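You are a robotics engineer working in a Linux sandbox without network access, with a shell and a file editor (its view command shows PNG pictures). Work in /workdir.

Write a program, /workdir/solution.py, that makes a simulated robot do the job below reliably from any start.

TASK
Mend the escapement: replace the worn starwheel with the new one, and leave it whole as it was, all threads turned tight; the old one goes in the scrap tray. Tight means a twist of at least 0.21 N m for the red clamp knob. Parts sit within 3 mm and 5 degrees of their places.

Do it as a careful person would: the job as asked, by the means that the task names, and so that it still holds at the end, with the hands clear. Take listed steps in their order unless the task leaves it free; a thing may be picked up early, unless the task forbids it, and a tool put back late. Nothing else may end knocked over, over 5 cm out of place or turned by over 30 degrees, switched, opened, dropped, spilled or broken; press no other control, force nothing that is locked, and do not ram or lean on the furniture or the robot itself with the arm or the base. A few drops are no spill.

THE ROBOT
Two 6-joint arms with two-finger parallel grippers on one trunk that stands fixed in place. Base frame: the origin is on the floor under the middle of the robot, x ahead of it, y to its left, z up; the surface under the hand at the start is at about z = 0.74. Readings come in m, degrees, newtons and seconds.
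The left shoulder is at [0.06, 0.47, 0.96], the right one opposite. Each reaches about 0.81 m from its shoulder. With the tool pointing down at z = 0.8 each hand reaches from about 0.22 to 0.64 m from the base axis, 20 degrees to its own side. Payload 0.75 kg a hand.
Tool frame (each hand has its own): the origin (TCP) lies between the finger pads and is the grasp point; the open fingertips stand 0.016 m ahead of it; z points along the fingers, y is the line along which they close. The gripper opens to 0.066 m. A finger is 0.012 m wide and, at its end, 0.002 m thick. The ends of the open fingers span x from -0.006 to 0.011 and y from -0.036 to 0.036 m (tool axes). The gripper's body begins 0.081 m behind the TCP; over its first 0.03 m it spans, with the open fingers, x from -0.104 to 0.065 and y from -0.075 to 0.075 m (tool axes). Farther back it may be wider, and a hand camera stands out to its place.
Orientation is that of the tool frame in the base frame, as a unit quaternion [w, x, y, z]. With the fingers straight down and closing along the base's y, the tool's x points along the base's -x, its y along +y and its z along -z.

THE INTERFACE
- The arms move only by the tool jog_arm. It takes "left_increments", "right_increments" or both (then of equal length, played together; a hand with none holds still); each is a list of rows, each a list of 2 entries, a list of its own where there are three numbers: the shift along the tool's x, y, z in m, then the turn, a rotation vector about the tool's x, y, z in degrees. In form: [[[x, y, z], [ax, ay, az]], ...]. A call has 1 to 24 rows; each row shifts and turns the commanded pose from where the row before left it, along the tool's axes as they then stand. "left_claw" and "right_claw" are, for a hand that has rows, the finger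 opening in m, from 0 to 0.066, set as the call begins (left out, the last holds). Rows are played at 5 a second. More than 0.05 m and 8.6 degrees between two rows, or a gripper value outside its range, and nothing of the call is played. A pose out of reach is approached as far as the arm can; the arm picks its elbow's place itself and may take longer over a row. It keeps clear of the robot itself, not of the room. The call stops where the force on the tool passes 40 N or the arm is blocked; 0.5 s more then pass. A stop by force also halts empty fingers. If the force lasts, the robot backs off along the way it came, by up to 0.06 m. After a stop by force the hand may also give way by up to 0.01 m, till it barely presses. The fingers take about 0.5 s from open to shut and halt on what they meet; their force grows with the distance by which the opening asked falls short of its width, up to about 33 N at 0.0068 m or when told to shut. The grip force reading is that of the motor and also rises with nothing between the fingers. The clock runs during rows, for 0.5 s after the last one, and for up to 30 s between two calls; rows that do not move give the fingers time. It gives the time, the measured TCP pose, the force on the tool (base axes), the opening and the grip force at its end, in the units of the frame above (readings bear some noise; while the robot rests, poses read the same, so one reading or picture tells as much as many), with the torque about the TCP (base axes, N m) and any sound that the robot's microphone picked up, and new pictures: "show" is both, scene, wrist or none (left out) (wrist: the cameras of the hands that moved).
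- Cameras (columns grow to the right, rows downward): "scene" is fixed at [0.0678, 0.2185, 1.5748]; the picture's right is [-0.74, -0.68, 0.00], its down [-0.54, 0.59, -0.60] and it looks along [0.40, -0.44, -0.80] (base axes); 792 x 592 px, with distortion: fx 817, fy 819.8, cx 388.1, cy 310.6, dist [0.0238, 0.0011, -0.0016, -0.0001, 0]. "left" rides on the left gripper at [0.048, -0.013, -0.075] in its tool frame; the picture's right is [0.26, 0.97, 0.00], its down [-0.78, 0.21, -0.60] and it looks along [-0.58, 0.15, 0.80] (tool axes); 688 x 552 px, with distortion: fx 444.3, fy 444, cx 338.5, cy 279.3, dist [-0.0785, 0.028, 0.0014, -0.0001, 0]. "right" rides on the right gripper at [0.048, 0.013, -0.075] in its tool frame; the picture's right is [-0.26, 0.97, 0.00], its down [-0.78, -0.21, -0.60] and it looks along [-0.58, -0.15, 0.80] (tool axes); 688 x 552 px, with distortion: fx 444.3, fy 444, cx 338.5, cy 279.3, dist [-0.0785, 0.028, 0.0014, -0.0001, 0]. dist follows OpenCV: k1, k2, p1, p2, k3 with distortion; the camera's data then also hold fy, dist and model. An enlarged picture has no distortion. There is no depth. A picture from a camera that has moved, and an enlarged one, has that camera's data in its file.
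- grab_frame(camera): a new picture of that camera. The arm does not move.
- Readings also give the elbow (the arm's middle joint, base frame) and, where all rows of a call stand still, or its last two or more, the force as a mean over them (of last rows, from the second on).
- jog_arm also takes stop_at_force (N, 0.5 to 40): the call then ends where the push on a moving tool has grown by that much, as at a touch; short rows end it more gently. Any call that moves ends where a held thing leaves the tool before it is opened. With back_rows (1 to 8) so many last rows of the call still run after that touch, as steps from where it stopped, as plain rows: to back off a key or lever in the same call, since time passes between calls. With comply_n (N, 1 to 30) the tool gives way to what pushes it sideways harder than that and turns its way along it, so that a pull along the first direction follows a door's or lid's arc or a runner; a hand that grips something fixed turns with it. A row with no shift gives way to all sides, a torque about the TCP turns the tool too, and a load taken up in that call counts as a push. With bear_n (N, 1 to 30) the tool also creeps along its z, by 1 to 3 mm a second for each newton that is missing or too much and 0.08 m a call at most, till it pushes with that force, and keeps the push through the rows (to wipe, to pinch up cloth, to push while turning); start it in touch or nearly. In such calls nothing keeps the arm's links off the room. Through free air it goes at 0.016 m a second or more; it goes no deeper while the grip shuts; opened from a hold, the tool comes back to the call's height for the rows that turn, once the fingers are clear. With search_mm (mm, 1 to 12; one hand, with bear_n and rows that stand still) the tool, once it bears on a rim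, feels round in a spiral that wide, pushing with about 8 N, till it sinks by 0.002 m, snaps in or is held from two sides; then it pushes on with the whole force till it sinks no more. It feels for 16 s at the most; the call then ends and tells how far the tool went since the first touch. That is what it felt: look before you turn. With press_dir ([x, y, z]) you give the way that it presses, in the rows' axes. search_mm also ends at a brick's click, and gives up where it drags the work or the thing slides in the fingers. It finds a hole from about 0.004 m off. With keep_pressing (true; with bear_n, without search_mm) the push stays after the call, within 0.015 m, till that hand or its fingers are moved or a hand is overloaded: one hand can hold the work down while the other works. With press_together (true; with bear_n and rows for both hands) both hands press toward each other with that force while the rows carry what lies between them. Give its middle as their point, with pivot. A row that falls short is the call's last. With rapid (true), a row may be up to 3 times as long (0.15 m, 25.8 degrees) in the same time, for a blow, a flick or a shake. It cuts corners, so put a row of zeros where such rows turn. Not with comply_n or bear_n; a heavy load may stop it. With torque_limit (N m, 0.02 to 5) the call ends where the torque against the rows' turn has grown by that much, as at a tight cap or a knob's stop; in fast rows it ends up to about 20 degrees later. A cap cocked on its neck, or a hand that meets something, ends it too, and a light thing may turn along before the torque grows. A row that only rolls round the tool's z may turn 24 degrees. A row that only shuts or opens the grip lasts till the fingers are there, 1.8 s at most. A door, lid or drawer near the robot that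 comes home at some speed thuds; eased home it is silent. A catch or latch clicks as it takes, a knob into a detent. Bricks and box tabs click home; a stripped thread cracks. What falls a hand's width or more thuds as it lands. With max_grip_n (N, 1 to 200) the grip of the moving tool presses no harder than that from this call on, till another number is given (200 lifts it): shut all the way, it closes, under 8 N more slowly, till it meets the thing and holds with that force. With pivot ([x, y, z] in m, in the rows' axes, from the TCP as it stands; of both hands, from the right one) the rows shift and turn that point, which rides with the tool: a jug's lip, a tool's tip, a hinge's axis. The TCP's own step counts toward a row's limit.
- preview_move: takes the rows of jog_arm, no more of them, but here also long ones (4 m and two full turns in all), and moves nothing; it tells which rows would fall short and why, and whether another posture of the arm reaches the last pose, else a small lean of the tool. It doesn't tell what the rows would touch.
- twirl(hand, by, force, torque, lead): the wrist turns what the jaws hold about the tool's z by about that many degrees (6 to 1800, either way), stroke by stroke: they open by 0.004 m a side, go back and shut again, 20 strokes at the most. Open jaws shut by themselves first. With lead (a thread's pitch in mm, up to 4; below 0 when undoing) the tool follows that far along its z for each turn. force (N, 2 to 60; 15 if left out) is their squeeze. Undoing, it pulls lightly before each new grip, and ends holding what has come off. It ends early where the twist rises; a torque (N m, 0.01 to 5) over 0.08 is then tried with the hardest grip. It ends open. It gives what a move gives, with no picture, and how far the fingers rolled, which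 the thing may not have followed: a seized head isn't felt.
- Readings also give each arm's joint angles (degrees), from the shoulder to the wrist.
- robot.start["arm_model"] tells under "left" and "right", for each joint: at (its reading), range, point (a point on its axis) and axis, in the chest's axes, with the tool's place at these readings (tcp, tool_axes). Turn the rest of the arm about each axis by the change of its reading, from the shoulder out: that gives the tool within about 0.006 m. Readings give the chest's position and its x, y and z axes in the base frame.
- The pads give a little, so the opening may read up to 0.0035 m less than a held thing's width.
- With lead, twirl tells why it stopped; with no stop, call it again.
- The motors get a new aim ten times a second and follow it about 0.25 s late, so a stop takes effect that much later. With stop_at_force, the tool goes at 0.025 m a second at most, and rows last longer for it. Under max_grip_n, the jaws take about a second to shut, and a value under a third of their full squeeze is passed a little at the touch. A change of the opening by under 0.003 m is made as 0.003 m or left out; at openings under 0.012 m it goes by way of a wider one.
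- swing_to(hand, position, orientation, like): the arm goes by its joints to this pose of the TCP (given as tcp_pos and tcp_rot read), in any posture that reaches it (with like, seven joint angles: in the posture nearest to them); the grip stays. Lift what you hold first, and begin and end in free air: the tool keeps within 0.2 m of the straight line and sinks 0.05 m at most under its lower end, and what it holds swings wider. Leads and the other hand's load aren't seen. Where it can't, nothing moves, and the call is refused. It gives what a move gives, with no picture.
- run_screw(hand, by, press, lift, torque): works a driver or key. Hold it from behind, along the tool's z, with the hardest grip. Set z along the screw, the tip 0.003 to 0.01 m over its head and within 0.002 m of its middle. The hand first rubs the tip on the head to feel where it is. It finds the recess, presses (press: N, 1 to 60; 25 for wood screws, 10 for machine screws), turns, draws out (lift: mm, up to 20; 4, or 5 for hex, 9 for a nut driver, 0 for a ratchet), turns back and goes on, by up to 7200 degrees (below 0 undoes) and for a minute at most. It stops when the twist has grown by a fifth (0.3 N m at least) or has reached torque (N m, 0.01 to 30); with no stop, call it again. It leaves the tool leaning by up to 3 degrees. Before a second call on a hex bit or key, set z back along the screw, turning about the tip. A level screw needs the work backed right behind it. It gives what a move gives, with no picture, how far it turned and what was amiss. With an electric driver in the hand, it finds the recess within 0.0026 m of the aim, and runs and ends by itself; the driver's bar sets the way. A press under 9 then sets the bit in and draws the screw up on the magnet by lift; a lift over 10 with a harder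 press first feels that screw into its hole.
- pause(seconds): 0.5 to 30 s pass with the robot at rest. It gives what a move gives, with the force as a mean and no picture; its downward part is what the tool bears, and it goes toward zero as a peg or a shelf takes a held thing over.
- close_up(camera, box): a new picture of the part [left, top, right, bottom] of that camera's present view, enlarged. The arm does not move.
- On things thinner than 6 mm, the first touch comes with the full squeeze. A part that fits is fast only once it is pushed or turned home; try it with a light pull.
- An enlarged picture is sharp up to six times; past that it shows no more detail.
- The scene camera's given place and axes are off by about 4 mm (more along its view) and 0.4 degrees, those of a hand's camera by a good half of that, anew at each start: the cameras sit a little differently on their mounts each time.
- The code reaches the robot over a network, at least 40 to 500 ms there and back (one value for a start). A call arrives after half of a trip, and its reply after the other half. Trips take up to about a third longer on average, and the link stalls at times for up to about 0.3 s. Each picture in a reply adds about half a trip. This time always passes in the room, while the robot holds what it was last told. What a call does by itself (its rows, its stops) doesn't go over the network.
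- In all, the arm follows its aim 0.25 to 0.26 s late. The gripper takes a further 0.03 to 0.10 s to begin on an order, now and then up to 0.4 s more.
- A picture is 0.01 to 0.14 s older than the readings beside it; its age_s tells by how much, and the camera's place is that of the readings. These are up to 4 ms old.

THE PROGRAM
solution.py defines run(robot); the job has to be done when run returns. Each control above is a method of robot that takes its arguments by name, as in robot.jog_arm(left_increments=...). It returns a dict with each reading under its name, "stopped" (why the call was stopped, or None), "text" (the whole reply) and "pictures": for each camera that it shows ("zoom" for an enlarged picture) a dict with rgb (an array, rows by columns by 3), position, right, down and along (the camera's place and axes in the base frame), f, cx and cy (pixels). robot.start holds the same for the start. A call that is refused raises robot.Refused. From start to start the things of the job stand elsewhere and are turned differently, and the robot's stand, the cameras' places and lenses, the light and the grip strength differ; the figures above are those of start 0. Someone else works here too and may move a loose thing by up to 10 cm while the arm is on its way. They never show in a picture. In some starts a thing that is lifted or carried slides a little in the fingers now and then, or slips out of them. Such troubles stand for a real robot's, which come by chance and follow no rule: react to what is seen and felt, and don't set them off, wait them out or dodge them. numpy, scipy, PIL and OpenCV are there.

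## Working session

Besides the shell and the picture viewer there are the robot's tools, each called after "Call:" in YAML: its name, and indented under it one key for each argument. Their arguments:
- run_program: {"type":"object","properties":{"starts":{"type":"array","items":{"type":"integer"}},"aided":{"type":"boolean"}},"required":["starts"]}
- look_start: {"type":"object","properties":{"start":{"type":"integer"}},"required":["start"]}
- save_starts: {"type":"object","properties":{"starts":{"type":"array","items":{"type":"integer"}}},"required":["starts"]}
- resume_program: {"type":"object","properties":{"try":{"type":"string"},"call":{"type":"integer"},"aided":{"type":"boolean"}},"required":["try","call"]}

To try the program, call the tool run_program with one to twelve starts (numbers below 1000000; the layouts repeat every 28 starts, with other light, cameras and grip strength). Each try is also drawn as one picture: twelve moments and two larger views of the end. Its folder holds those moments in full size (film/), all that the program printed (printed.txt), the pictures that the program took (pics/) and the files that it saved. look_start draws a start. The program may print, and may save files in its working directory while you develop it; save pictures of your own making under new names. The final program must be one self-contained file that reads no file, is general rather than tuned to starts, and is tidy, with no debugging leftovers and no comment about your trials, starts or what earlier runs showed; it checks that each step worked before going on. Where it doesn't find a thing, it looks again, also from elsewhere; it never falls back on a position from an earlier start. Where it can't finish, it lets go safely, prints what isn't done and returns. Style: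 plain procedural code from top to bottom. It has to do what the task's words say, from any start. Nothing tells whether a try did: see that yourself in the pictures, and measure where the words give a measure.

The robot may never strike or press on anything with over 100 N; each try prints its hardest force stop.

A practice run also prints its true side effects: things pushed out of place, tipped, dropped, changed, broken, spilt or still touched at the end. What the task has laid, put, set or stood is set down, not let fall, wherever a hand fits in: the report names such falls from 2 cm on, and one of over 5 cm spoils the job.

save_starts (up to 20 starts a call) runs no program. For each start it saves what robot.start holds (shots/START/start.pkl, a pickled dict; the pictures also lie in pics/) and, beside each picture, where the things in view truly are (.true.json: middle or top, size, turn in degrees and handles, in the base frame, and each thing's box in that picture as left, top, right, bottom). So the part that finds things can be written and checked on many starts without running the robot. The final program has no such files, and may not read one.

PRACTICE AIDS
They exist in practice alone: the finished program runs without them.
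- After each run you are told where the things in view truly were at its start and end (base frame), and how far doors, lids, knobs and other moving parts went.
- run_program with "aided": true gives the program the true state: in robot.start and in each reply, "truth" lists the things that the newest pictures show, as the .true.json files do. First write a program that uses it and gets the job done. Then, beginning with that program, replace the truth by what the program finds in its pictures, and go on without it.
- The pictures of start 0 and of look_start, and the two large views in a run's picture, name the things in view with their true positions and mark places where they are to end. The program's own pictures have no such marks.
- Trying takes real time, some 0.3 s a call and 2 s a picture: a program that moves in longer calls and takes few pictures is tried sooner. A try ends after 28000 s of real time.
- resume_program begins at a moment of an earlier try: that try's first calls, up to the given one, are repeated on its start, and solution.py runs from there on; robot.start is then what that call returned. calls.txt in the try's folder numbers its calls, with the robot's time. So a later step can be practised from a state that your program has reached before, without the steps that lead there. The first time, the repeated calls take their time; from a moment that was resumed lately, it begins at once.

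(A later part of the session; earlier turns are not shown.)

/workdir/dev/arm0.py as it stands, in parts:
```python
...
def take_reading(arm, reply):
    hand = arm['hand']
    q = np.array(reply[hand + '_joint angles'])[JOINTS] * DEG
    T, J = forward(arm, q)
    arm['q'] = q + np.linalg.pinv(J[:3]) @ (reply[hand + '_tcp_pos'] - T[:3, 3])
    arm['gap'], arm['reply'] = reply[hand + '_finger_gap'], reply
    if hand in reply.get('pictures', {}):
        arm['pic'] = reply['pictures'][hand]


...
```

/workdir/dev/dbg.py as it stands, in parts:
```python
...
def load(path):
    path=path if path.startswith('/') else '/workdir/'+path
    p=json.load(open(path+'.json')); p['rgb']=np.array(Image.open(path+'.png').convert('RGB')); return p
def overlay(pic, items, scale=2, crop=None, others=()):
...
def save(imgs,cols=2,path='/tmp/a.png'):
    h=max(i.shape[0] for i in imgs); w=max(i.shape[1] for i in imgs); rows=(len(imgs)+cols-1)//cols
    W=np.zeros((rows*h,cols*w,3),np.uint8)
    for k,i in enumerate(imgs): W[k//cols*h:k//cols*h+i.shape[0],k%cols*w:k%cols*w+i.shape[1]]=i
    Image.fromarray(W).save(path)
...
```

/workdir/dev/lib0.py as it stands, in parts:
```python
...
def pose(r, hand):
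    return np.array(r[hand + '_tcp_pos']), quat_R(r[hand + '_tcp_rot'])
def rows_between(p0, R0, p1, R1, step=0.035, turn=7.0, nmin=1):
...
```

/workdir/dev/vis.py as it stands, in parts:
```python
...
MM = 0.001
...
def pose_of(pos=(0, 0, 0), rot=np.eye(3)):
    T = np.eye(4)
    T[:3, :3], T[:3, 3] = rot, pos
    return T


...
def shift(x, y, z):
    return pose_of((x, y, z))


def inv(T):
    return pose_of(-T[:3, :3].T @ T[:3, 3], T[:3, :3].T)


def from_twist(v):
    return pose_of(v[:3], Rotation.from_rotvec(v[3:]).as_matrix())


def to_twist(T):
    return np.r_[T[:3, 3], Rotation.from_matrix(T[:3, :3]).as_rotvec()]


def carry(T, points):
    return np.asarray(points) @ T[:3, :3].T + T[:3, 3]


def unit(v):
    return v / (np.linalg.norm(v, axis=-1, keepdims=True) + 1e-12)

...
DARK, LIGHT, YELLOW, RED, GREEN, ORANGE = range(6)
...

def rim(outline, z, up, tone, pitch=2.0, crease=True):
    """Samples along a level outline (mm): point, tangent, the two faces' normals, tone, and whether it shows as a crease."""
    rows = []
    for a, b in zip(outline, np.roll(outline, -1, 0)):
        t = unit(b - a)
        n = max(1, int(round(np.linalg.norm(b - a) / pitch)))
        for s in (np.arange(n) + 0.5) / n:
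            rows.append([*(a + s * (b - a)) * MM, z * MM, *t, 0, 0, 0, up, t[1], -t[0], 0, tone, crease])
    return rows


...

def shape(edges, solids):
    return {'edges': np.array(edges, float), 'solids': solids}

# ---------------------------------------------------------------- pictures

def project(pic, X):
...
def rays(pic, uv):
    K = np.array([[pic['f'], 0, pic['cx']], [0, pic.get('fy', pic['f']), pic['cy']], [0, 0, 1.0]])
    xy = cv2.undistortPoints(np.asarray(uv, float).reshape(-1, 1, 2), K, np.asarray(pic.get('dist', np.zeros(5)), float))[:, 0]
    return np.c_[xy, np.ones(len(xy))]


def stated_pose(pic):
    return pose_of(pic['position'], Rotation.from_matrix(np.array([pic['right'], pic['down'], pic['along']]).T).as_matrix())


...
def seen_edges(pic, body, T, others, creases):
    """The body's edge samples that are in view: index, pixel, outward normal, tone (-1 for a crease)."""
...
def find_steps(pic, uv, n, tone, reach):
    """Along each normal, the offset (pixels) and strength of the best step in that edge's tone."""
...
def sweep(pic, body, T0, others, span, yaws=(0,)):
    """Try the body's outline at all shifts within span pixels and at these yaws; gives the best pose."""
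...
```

View /tmp/a.png

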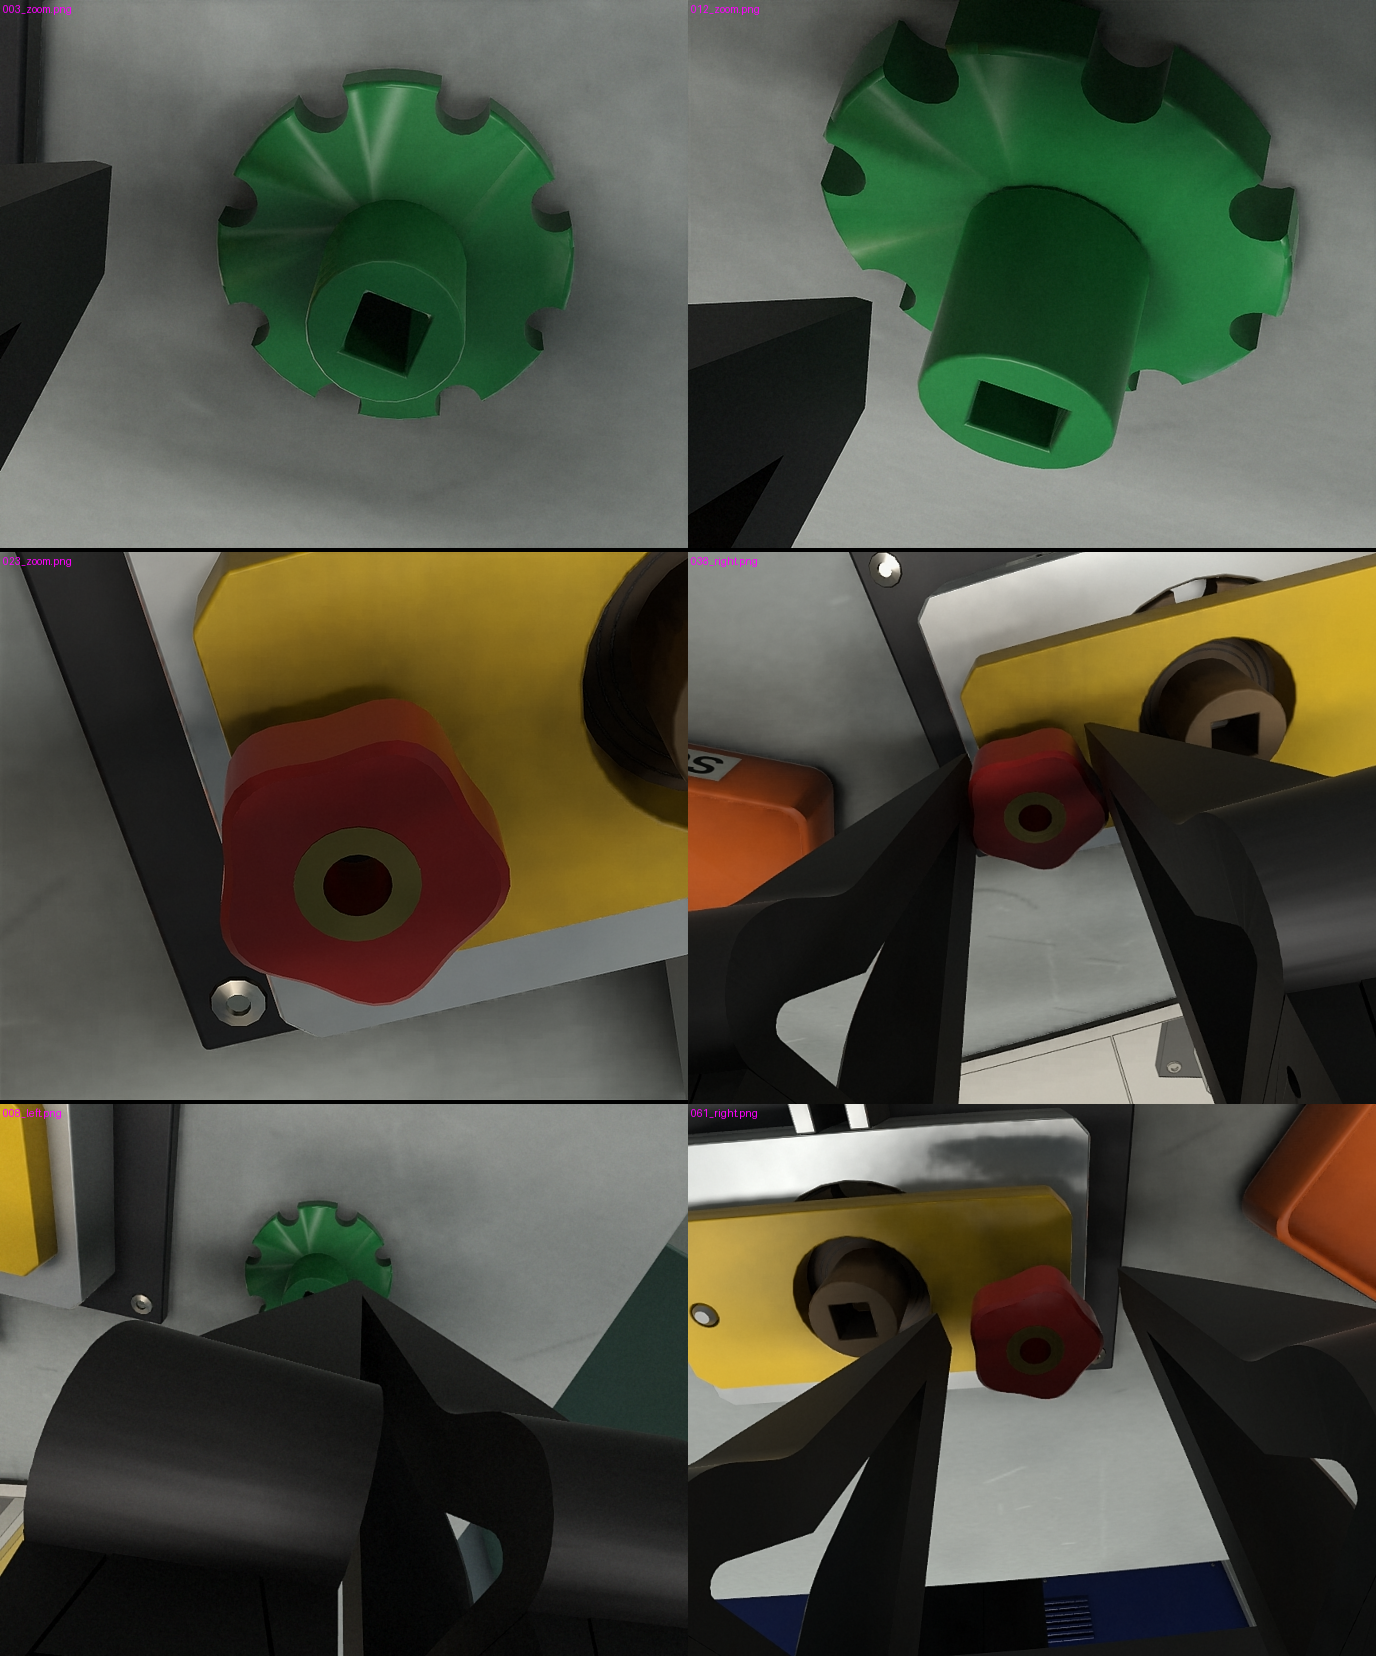

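```bash
cd /workdir && cat > /tmp/t.py <<'EOF'
exec(open('/workdir/dev/vis.py').read()); exec(open('/workdir/dev/dbg.py').read())
np.set_printoptions(precision=4,suppress=True,linewidth=200)
M={}
for h in ('left','right'):
    V=[]
    for s in range(28):
        d=pickle.load(open(f'/workdir/shots/{s}/start.pkl','rb')); q=d[h+'_tcp_rot']
        T=pose_of(d[h+'_tcp_pos'],Rotation.from_quat([*q[1:],q[0]]).as_matrix())
        p=d['pictures'][h]
        V.append(to_twist(inv(T)@stated_pose(p)))
        if s<4: print(p['f'],p['cx'],p['cy'],p['dist'],p['rgb'].shape)
    V=np.array(V); print(h,V.mean(0),V.std(0)); M[h]=from_twist(V.mean(0)); print(M[h])
pickle.dump(M,open('/workdir/dev/mount.pkl','wb'))
ims=[]
for f in ('002_left','004_left','006_left','007_left'):
    p=load('runs/005_start0/pics/'+f); im=(255*(p['rgb']/255.)**0.5).astype(np.uint8)
    for x in range(0,688,50): cv2.line(im,(x,0),(x,6),(255,0,0)); cv2.putText(im,str(x),(x,16),0,.35,(255,0,0))
    for y in range(0,552,50): cv2.line(im,(0,y),(6,y),(255,0,0)); cv2.putText(im,str(y),(8,y+4),0,.35,(255,0,0))
    ims.append(im)
save(ims)
EOF
python3 /tmp/t.py
```

```text
444.3 338.5 279.3 [-0.0785  0.028   0.0014 -0.0001  0.    ] (552, 688, 3)
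444.3 338.5 279.3 [-0.0785  0.028   0.0014 -0.0001  0.    ] (552, 688, 3)
444.3 338.5 279.3 [-0.0785  0.028   0.0014 -0.0001  0.    ] (552, 688, 3)
444.3 338.5 279.3 [-0.0785  0.028   0.0014 -0.0001  0.    ] (552, 688, 3)
left [ 0.0476 -0.0126 -0.0759 -0.5438 -0.4183  1.2635] [0.0005 0.0004 0.0002 0.0013 0.001  0.0011]
[[ 0.2567 -0.7756 -0.5766  0.0476]
 [ 0.9665  0.2061  0.1531 -0.0126]
 [ 0.0001 -0.5966  0.8025 -0.0759]
 [ 0.      0.      0.      1.    ]]
444.3 338.5 279.3 [-0.0785  0.028   0.0014 -0.0001  0.    ] (552, 688, 3)
444.3 338.5 279.3 [-0.0785  0.028   0.0014 -0.0001  0.    ] (552, 688, 3)
444.3 338.5 279.3 [-0.0785  0.028   0.0014 -0.0001  0.    ] (552, 688, 3)
444.3 338.5 279.3 [-0.0785  0.028   0.0014 -0.0001  0.    ] (552, 688, 3)
right [ 0.0476  0.0126 -0.0751 -0.4473 -0.5826  1.7591] [0.0003 0.0003 0.0002 0.0013 0.001  0.0012]
[[-0.2561 -0.776  -0.5764  0.0476]
 [ 0.9667 -0.2051 -0.1533  0.0126]
 [ 0.0007 -0.5964  0.8027 -0.0751]
 [ 0.      0.      0.      1.    ]]
```

View /tmp/a.png

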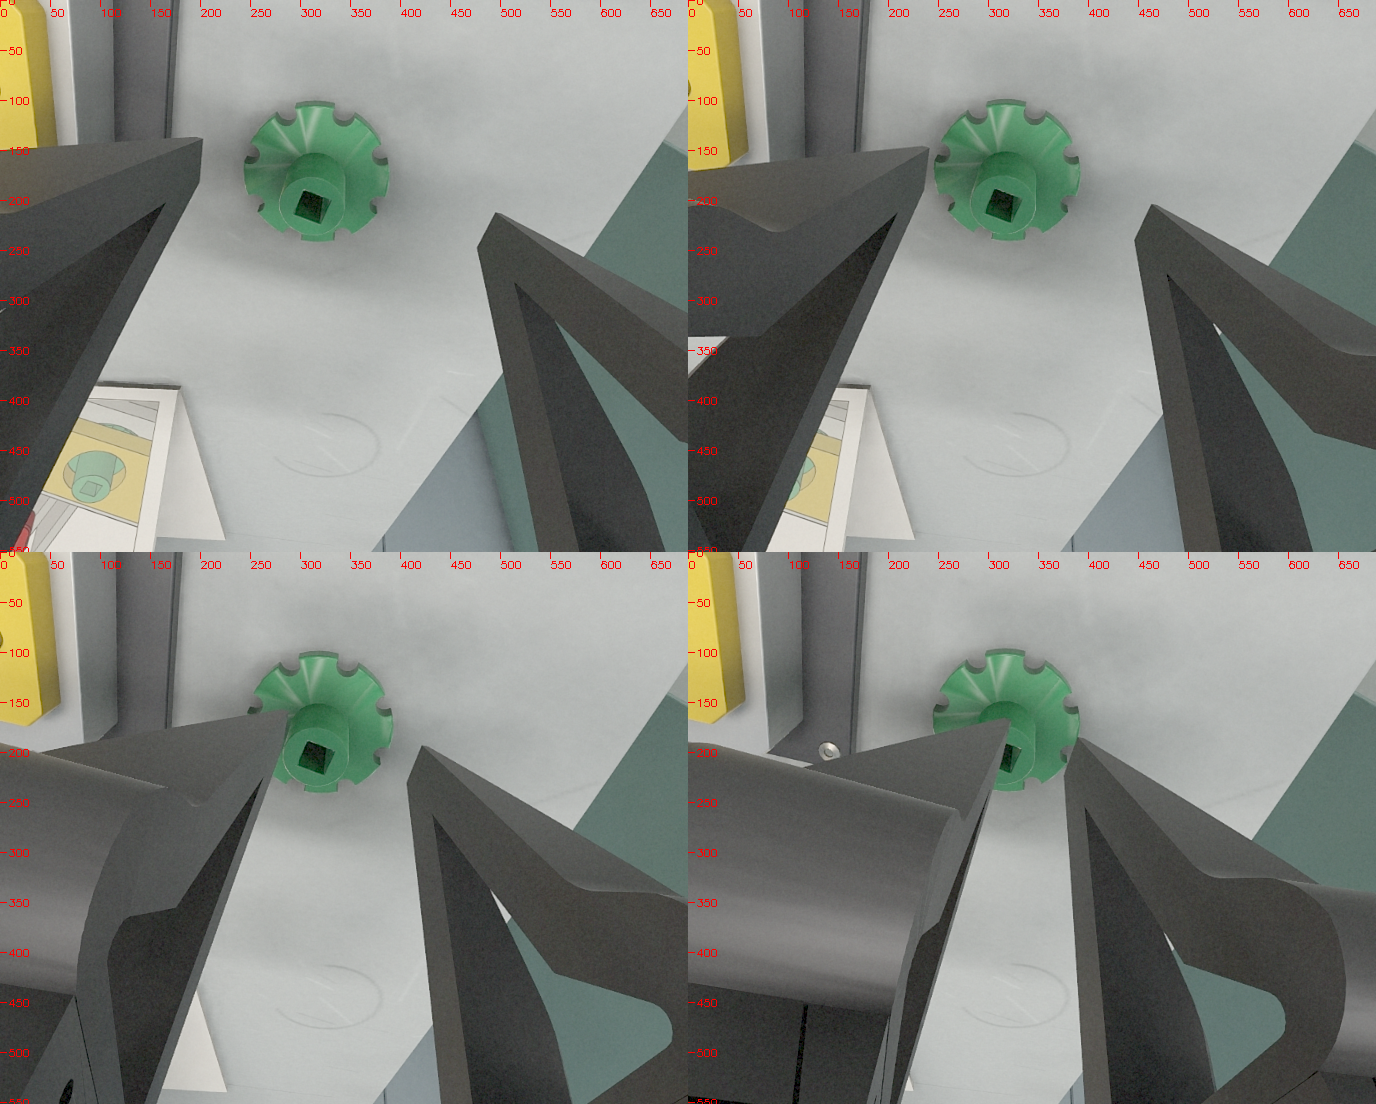

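```bash
cd /workdir && cat > /tmp/t.py <<'EOF'
exec(open('/workdir/dev/vis.py').read()); exec(open('/workdir/dev/dbg.py').read())
from scipy.optimize import least_squares
M=pickle.load(open('/workdir/dev/mount.pkl','rb'))['left']
pic=load('runs/005_start0/pics/002_left')
G=[66,50,30,15]
F={'-A':(-1,[(203,139),(241,148),(289,159),(324,168)]),'-B':(-1,[(200,182),(236,188)]),'-W':(-1,[(166,203),(209,213),(263,226),(303,236)]),
'+A':(1,[(496,212),(464,204),(422,193),(391,186)]),'+B':(1,[(477,247),(447,240),(407,231),(377,224)]),'+W':(1,[(513,282),(478,273),(432,262),(397,255)]),
'+knee':(1,[None,(626,432),(553,421),(497,411)]),'-knee':(-1,[None,(76,335),(177,356),(250,372)]),'-dip':(-1,[None,(85,231),(195,253),(275,268)]),'+dip':(1,[None,(650,352),(580,338),(520,325)])}
for k,(s,uv) in F.items():
    def res(x): return np.concatenate([project(pic,carry(inv(M),[(x+[0,s*g/2,0])*MM]))[0]-u for g,u in zip(G,uv) if u])
    r=least_squares(res,[0,0,0.]); print(k,r.x,np.abs(r.fun).max().round(1))
def hit(u,s,g,y=0):
    d=M[:3,:3]@rays(pic,[u])[0]; t=((s*(g/2+y))*MM-M[1,3])/d[1]; return (M[:3,3]+t*d)*1000
print(hit((538,551),1,66),hit((440,551),1,30),hit((0,548),-1,66),hit((53,551),-1,50))
# spread of the tip corner over starts
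for h in ('left','right'):
    out=[]
    for s in range(0,28):
        p=load(f'shots/{s}/pics/000_{h}'); out.append(cv2.resize(p['rgb'][100:300,130:560],None,fx=.8,fy=.8))
    if h=='left': save(out[:12],4)
EOF
python3 /tmp/t.py
```

```text
-A [11.24  1.38 13.07] 0.5
-B [ 0.2   1.09 15.92] 1.1
-W [ 4.47 -0.5  -4.17] 1.4
+A [10.69  1.58 14.19] 0.8
+B [ 0.58  1.68 14.5 ] 0.6
+W [ 4.22  3.26 -3.32] 0.7
+knee [ 12.42   7.58 -45.37] 1.2
-knee [ 11.86  -4.93 -44.95] 2.4
-dip [ 22.56  -4.66 -41.65] 1.6
+dip [ 21.18   7.57 -40.38] 1.1
[-11.28  33.   -49.55] [ -6.66  15.   -52.78] [ -5.53 -33.   -58.23] [  5.18 -25.   -61.53]
```

View /tmp/a.png

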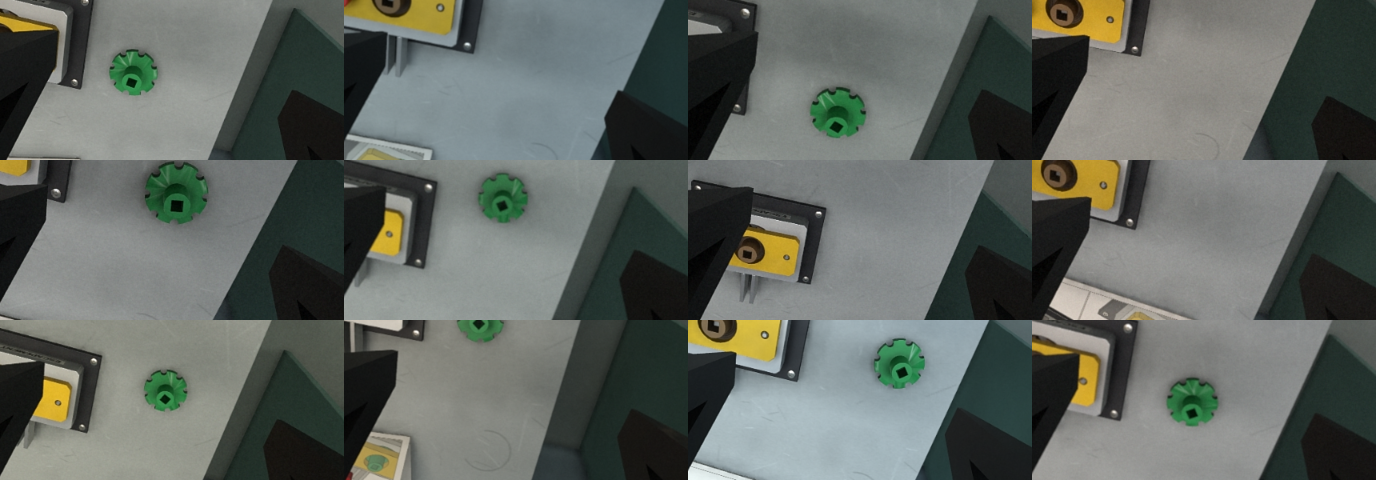

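```bash
cd /workdir && python3 - <<'EOF'
s=open('dev/vis.py').read()
a=s.index('def rim('); b=s.index('def shape(')
new='''def rim(outline, z, up, tone, pitch=2.0, crease=True, flare=0.0):
    """Samples along a level outline (mm): point, tangent, the two faces' normals, tone, and whether it shows as a crease."""
    rows = []
    for a, b in zip(outline, np.roll(outline, -1, 0)):
        t = unit(b - a)
        n = max(1, int(round(np.linalg.norm(b - a) / pitch)))
        for s in (np.arange(n) + 0.5) / n:
            rows.append([*(a + s * (b - a)) * MM, z * MM, *t, 0, 0, 0, up, *unit(np.array([t[1], -t[0], flare])), tone, crease])
    return rows


def walls(low, z0, high, z1):
    """Corners of two like outlines at two heights, and the normals of the walls between them."""
    A, B = np.c_[low, np.full(len(low), z0)] * MM, np.c_[high, np.full(len(high), z1)] * MM
    return A, B, unit(np.cross(unit(np.roll(A, -1, 0) - A), unit(B - A)))


def uprights(low, z0, high, z1, tone, pitch=2.0):
    A, B, N = walls(low, z0, high, z1)
    n = max(1, int(round((z1 - z0) / pitch)))
    return [[*(a + (k + 0.5) / n * (b - a)), *unit(b - a), *n1, *n2, tone, 0]
            for a, b, n1, n2 in zip(A, B, np.roll(N, 1, 0), N) if np.cross(n1, n2)[2] > 0 for k in range(n)]


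def prism(outline, z0, z1, tone, pitch=2.0):
    return rim(outline, z1, 1, tone, pitch) + rim(outline, z0, -1, tone, pitch) + uprights(outline, z0, outline, z1, tone, pitch)


def solid(low, z0, z1, high=None):
    """The planes round a convex prism or frustum (mm), for telling what it hides."""
    A, B, N = walls(low, z0, low if high is None else high, z1)
    return np.vstack([np.c_[N, (N * A).sum(1)], [0, 0, 1, z1 * MM], [0, 0, -1, -z0 * MM]])


'''
open('dev/vis.py','w').write(s[:a]+new+s[b:])
EOF
cat > dev/ba.py <<'EOF'
def bundle(build, P, free, views, poses, priors, reaches=(8,5,3,2,2), sig=None, verbose=True):
    """views: list of dict(pic, key, arg, others, pre, post): body pose = pre @ poses[key] @ post. priors[key]=(T0,sigma)."""
    keys=list(poses); nP=len(free)
    P0=dict(P)
    for reach in reaches:
        cache={}
        def bodies(arg):
            if arg not in cache:
                cache[arg]=[build(P,arg)]+[build({**P,f:P[f]+1e-4},arg) for f in free]
            return cache[arg]
        data=[]
        for v in views:
            B=bodies(v.get('arg')); T=poses[v['key']]@v.get('post',np.eye(4))
            oth=v['others']() if callable(v.get('others')) else v.get('others',())
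            k,uv,n,tone=seen_edges(v['pic'],B[0],T,oth,reach<=3)
            if len(k)<5: continue
            off,st=find_steps(v['pic'],uv,n,tone,reach*v.get('zoom',1))
            Q=carry(v.get('post',np.eye(4)),B[0]['edges'][k,:3]); X=carry(poses[v['key']],Q)
            gc=np.c_[n,-(n*X[:,:2]).sum(1)/X[:,2]]*v['pic']['f']/X[:,2:]
            g=gc@poses[v['key']][:3,:3]
            A=np.c_[g,np.cross(Q,g)]
            D=np.array([((gc@T[:3,:3])*(b['edges'][k,:3]-B[0]['edges'][k,:3])).sum(1)/1e-4 if len(b['edges'])==len(B[0]['edges']) else np.zeros(len(k)) for b in B[1:]]).T.reshape(len(k),nP)
            z=v.get('zoom',1)
            data.append((keys.index(v['key']),A/z,D/z,off/z,st))
        x=np.zeros(nP+6*len(keys))
        for cut in (1.5,1,.7,.5):
            H=np.zeros((len(x),)*2); b=np.zeros(len(x)); R=[]
            for i,A,D,off,st in data:
                idx=np.r_[np.arange(nP),nP+6*i+np.arange(6)]; Jm=np.c_[D,A]; r=off-Jm@x[idx]
                w=np.minimum(st/15,1)*(1-np.minimum(np.abs(r)/(cut*reach+.5),1)**2)**2/max(1,reach/2)**2
                H[np.ix_(idx,idx)]+=Jm.T@(Jm*w[:,None]); b[idx]+=Jm.T@(w*off); R.append(r[st>5])
            for j,f in enumerate(free):
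                s=(sig or {}).get(f,2.0); H[j,j]+=1/s**2; b[j]-=(P[f]-P0[f])/s**2
            for i,kk in enumerate(keys):
                T0,s=priors[kk]; idx=nP+6*i+np.arange(6); H[idx,idx]+=1/np.array(s)**2; b[idx]-=to_twist(inv(T0)@poses[kk])/np.array(s)**2
            x=np.linalg.solve(H,b)
        for j,f in enumerate(free): P[f]+=x[j]
        for i,kk in enumerate(keys): poses[kk]=poses[kk]@from_twist(x[nP+6*i:][:6])
        R=np.concatenate(R)
    sd=np.sqrt(np.diag(np.linalg.inv(H)))[:nP]
    if verbose: print('inl',np.mean(np.abs(R)<1).round(2),'rms',R[np.abs(R)<1].std().round(2),{f:f'{P[f]:.2f}~{s:.2f}' for f,s in zip(free,sd)})
    return P,poses
EOF
cat > /tmp/t.py <<'EOF'
for f in ('vis','dbg','ba'): exec(open(f'/workdir/dev/{f}.py').read())
M=pickle.load(open('/workdir/dev/mount.pkl','rb'))
def fingers(P,gap):
    E=[];S=[]
    for s in (1,-1):
        def rect(xa,xb,yi,yo):
            r=np.array([(xb,gap/2+yi),(xb,gap/2+yo),(xa,gap/2+yo),(xa,gap/2+yi)])
            return r if s>0 else (r*[1,-1])[::-1]
        tip=rect(P['xa'],P['xb'],P['yi'],P['yo']); root=rect(P['Xa'],P['Xb'],P['Yi'],P['Yo'])
        E+=rim(tip,P['zt'],1,DARK,0.7,False,0.1)+uprights(root,-30,tip,P['zt'],DARK,1.5)
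        S.append(solid(root,-30,P['zt'],tip))
    return shape(E,S)
P=dict(xa=0.5,xb=11,yi=1,yo=3,Xa=-4,Xb=19,Yi=5,Yo=18,zt=15)
views=[];poses={};priors={}
sp=[.0023]*3+[.004]*3
for h in ('left','right'):
    for s in range(28):
        pic=load(f'shots/{s}/pics/000_{h}'); key=(s,h)
        poses[key]=sweep(pic,fingers(P,66),inv(M[h]),(),24); priors[key]=(inv(M[h]),[.0023]*3+[.004]*3)
        poses[key]=inv(M[h])@shift(*(inv(inv(M[h]))@poses[key])[:3,3])
        views.append(dict(pic=pic,key=key,arg=66))
for f,g in (('002',66),('004',49.9),('006',29.9),('010',66)): views.append(dict(pic=load(f'runs/005_start0/pics/{f}_left'),key=(0,'left'),arg=g))
for f,g in (('017',66),('030',49.9),('022',66)): views.append(dict(pic=load(f'runs/005_start0/pics/{f}_right'),key=(0,'right'),arg=g))
views.append(dict(pic=load(f'runs/003_start0/pics/014_right'),key=(0,'right'),arg=29.9))
for it in range(2):
    P,poses=bundle(fingers,P,list(P),views,poses,priors,(14,10,8,5,3,2,2),sig={k:4 for k in P})
D=np.array([tw(inv(poses[k])@inv(M[k[1]])) for k in poses]); 
C=np.array([np.r_[(inv(poses[k])[:3,3]-M[k[1]][:3,3])*1000,D[i,3:]] for i,k in enumerate(poses)])
print(C[:28].mean(0),C[:28].std(0)); print(C[28:].mean(0),C[28:].std(0)); print(C[0],C[28])
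pickle.dump((P,poses),open('/workdir/dev/fing.pkl','wb'))
save([overlay(v['pic'],[(fingers(P,v['arg']),poses[v['key']])],1) for v in (views[3],views[35],views[-6],views[-1])])
EOF
python3 /tmp/t.py
```

```text
inl 0.89 rms 0.25 {'xa': '-2.89~0.32', 'xb': '8.91~0.31', 'yi': '0.09~0.05', 'yo': '1.76~0.07', 'Xa': '-2.75~0.33', 'Xb': '18.23~0.32', 'Yi': '2.82~0.09', 'Yo': '20.46~0.27', 'zt': '15.21~0.34'}
inl 0.89 rms 0.25 {'xa': '-3.06~0.32', 'xb': '8.77~0.31', 'yi': '0.14~0.05', 'yo': '1.82~0.08', 'Xa': '-6.38~0.33', 'Xb': '18.15~0.32', 'Yi': '4.48~0.09', 'Yo': '20.70~0.27', 'zt': '15.54~0.34'}
[-0.25 -0.28 -0.08 -0.02  0.01 -0.  ] [1.66 1.73 2.79 0.08 0.11 0.14]
[ 0.27  0.14 -0.03 -0.05 -0.    0.11] [1.73 1.62 2.69 0.09 0.11 0.16]
[-1.89 -0.99  0.98  0.16 -0.01  0.05] [ 2.39 -1.67 -2.39 -0.35  0.02 -0.01]
```

View /tmp/a.png

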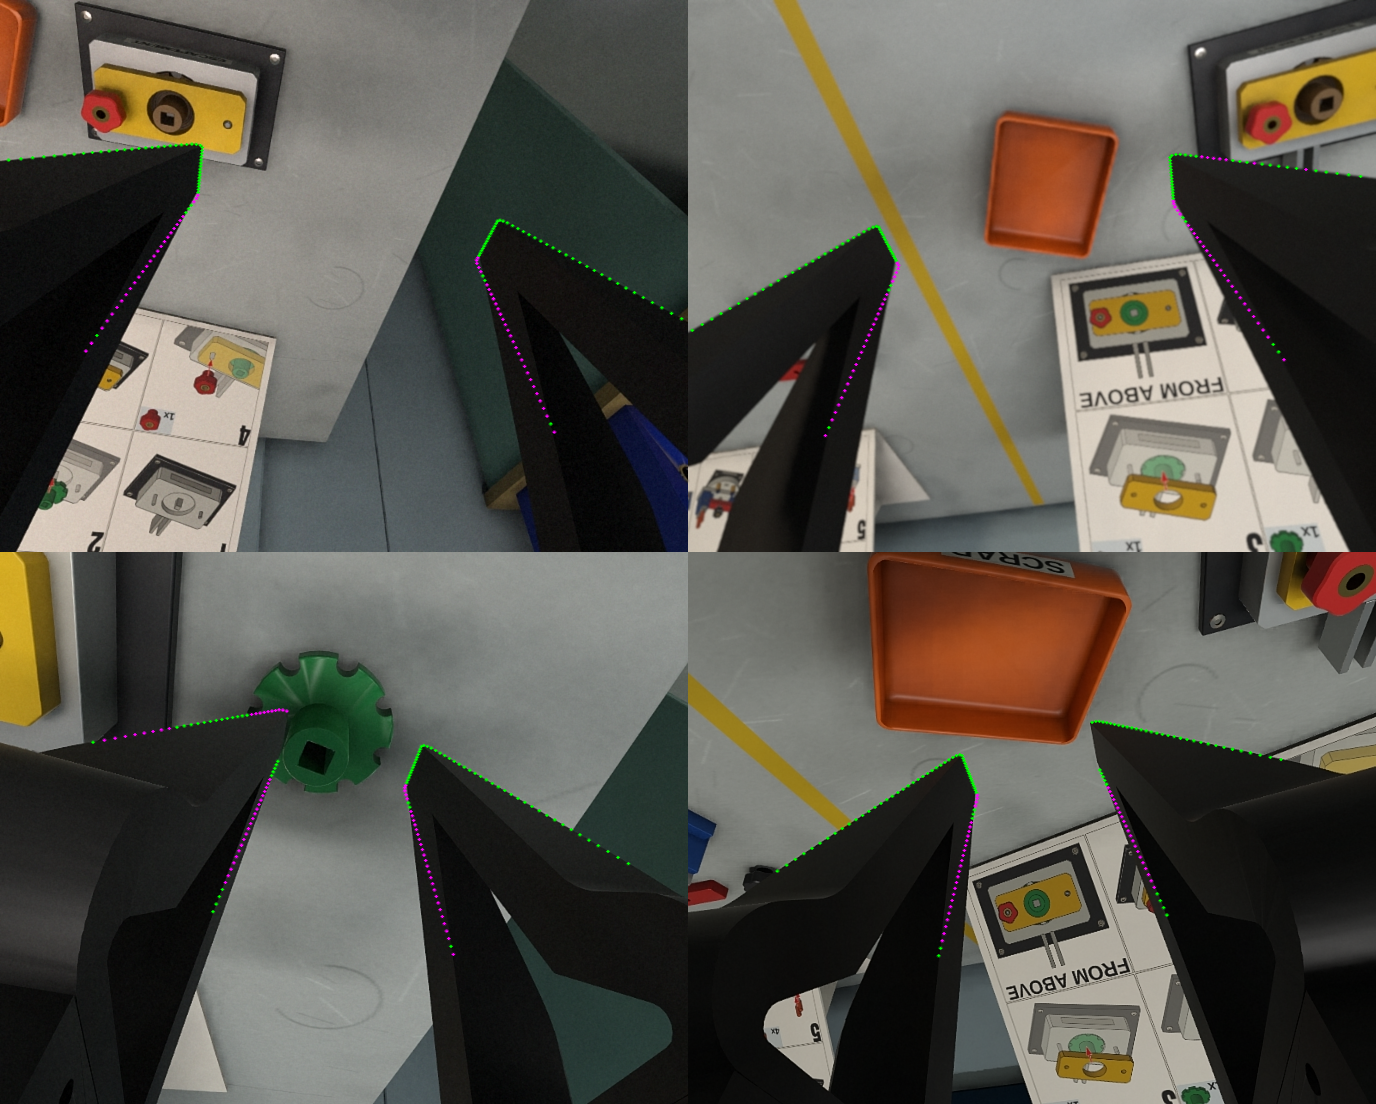

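```bash
cd /workdir && sed -i 's/^P=dict(xa=0.5.*/P=dict(xa=-3,xb=8.8,yi=0.1,yo=1.8,Xa=-12,Xb=18.2,Yi=3,Yo=20.6,zt=15.5)/' /tmp/t.py && python3 /tmp/t.py
```

```text
inl 0.99 rms 0.17 {'xa': '-1.14~0.31', 'xb': '8.90~0.31', 'yi': '0.11~0.04', 'yo': '1.82~0.07', 'Xa': '-17.03~0.34', 'Xb': '18.07~0.31', 'Yi': '4.41~0.06', 'Yo': '21.00~0.24', 'zt': '15.17~0.32'}
inl 0.99 rms 0.17 {'xa': '-1.16~0.31', 'xb': '8.88~0.31', 'yi': '0.11~0.04', 'yo': '1.82~0.07', 'Xa': '-17.06~0.34', 'Xb': '18.05~0.31', 'Yi': '4.41~0.06', 'Yo': '21.01~0.24', 'zt': '15.18~0.32'}
[-0.24 -0.35 -0.21 -0.03  0.02 -0.01] [1.59 1.59 2.48 0.09 0.12 0.12]
[ 0.23 -0.05  0.19 -0.01 -0.02  0.05] [1.62 1.51 2.12 0.11 0.12 0.24]
[-1.86 -1.29  0.73  0.01  0.01 -0.02] [ 2.46 -1.34 -2.63 -0.21  0.01  0.06]
```

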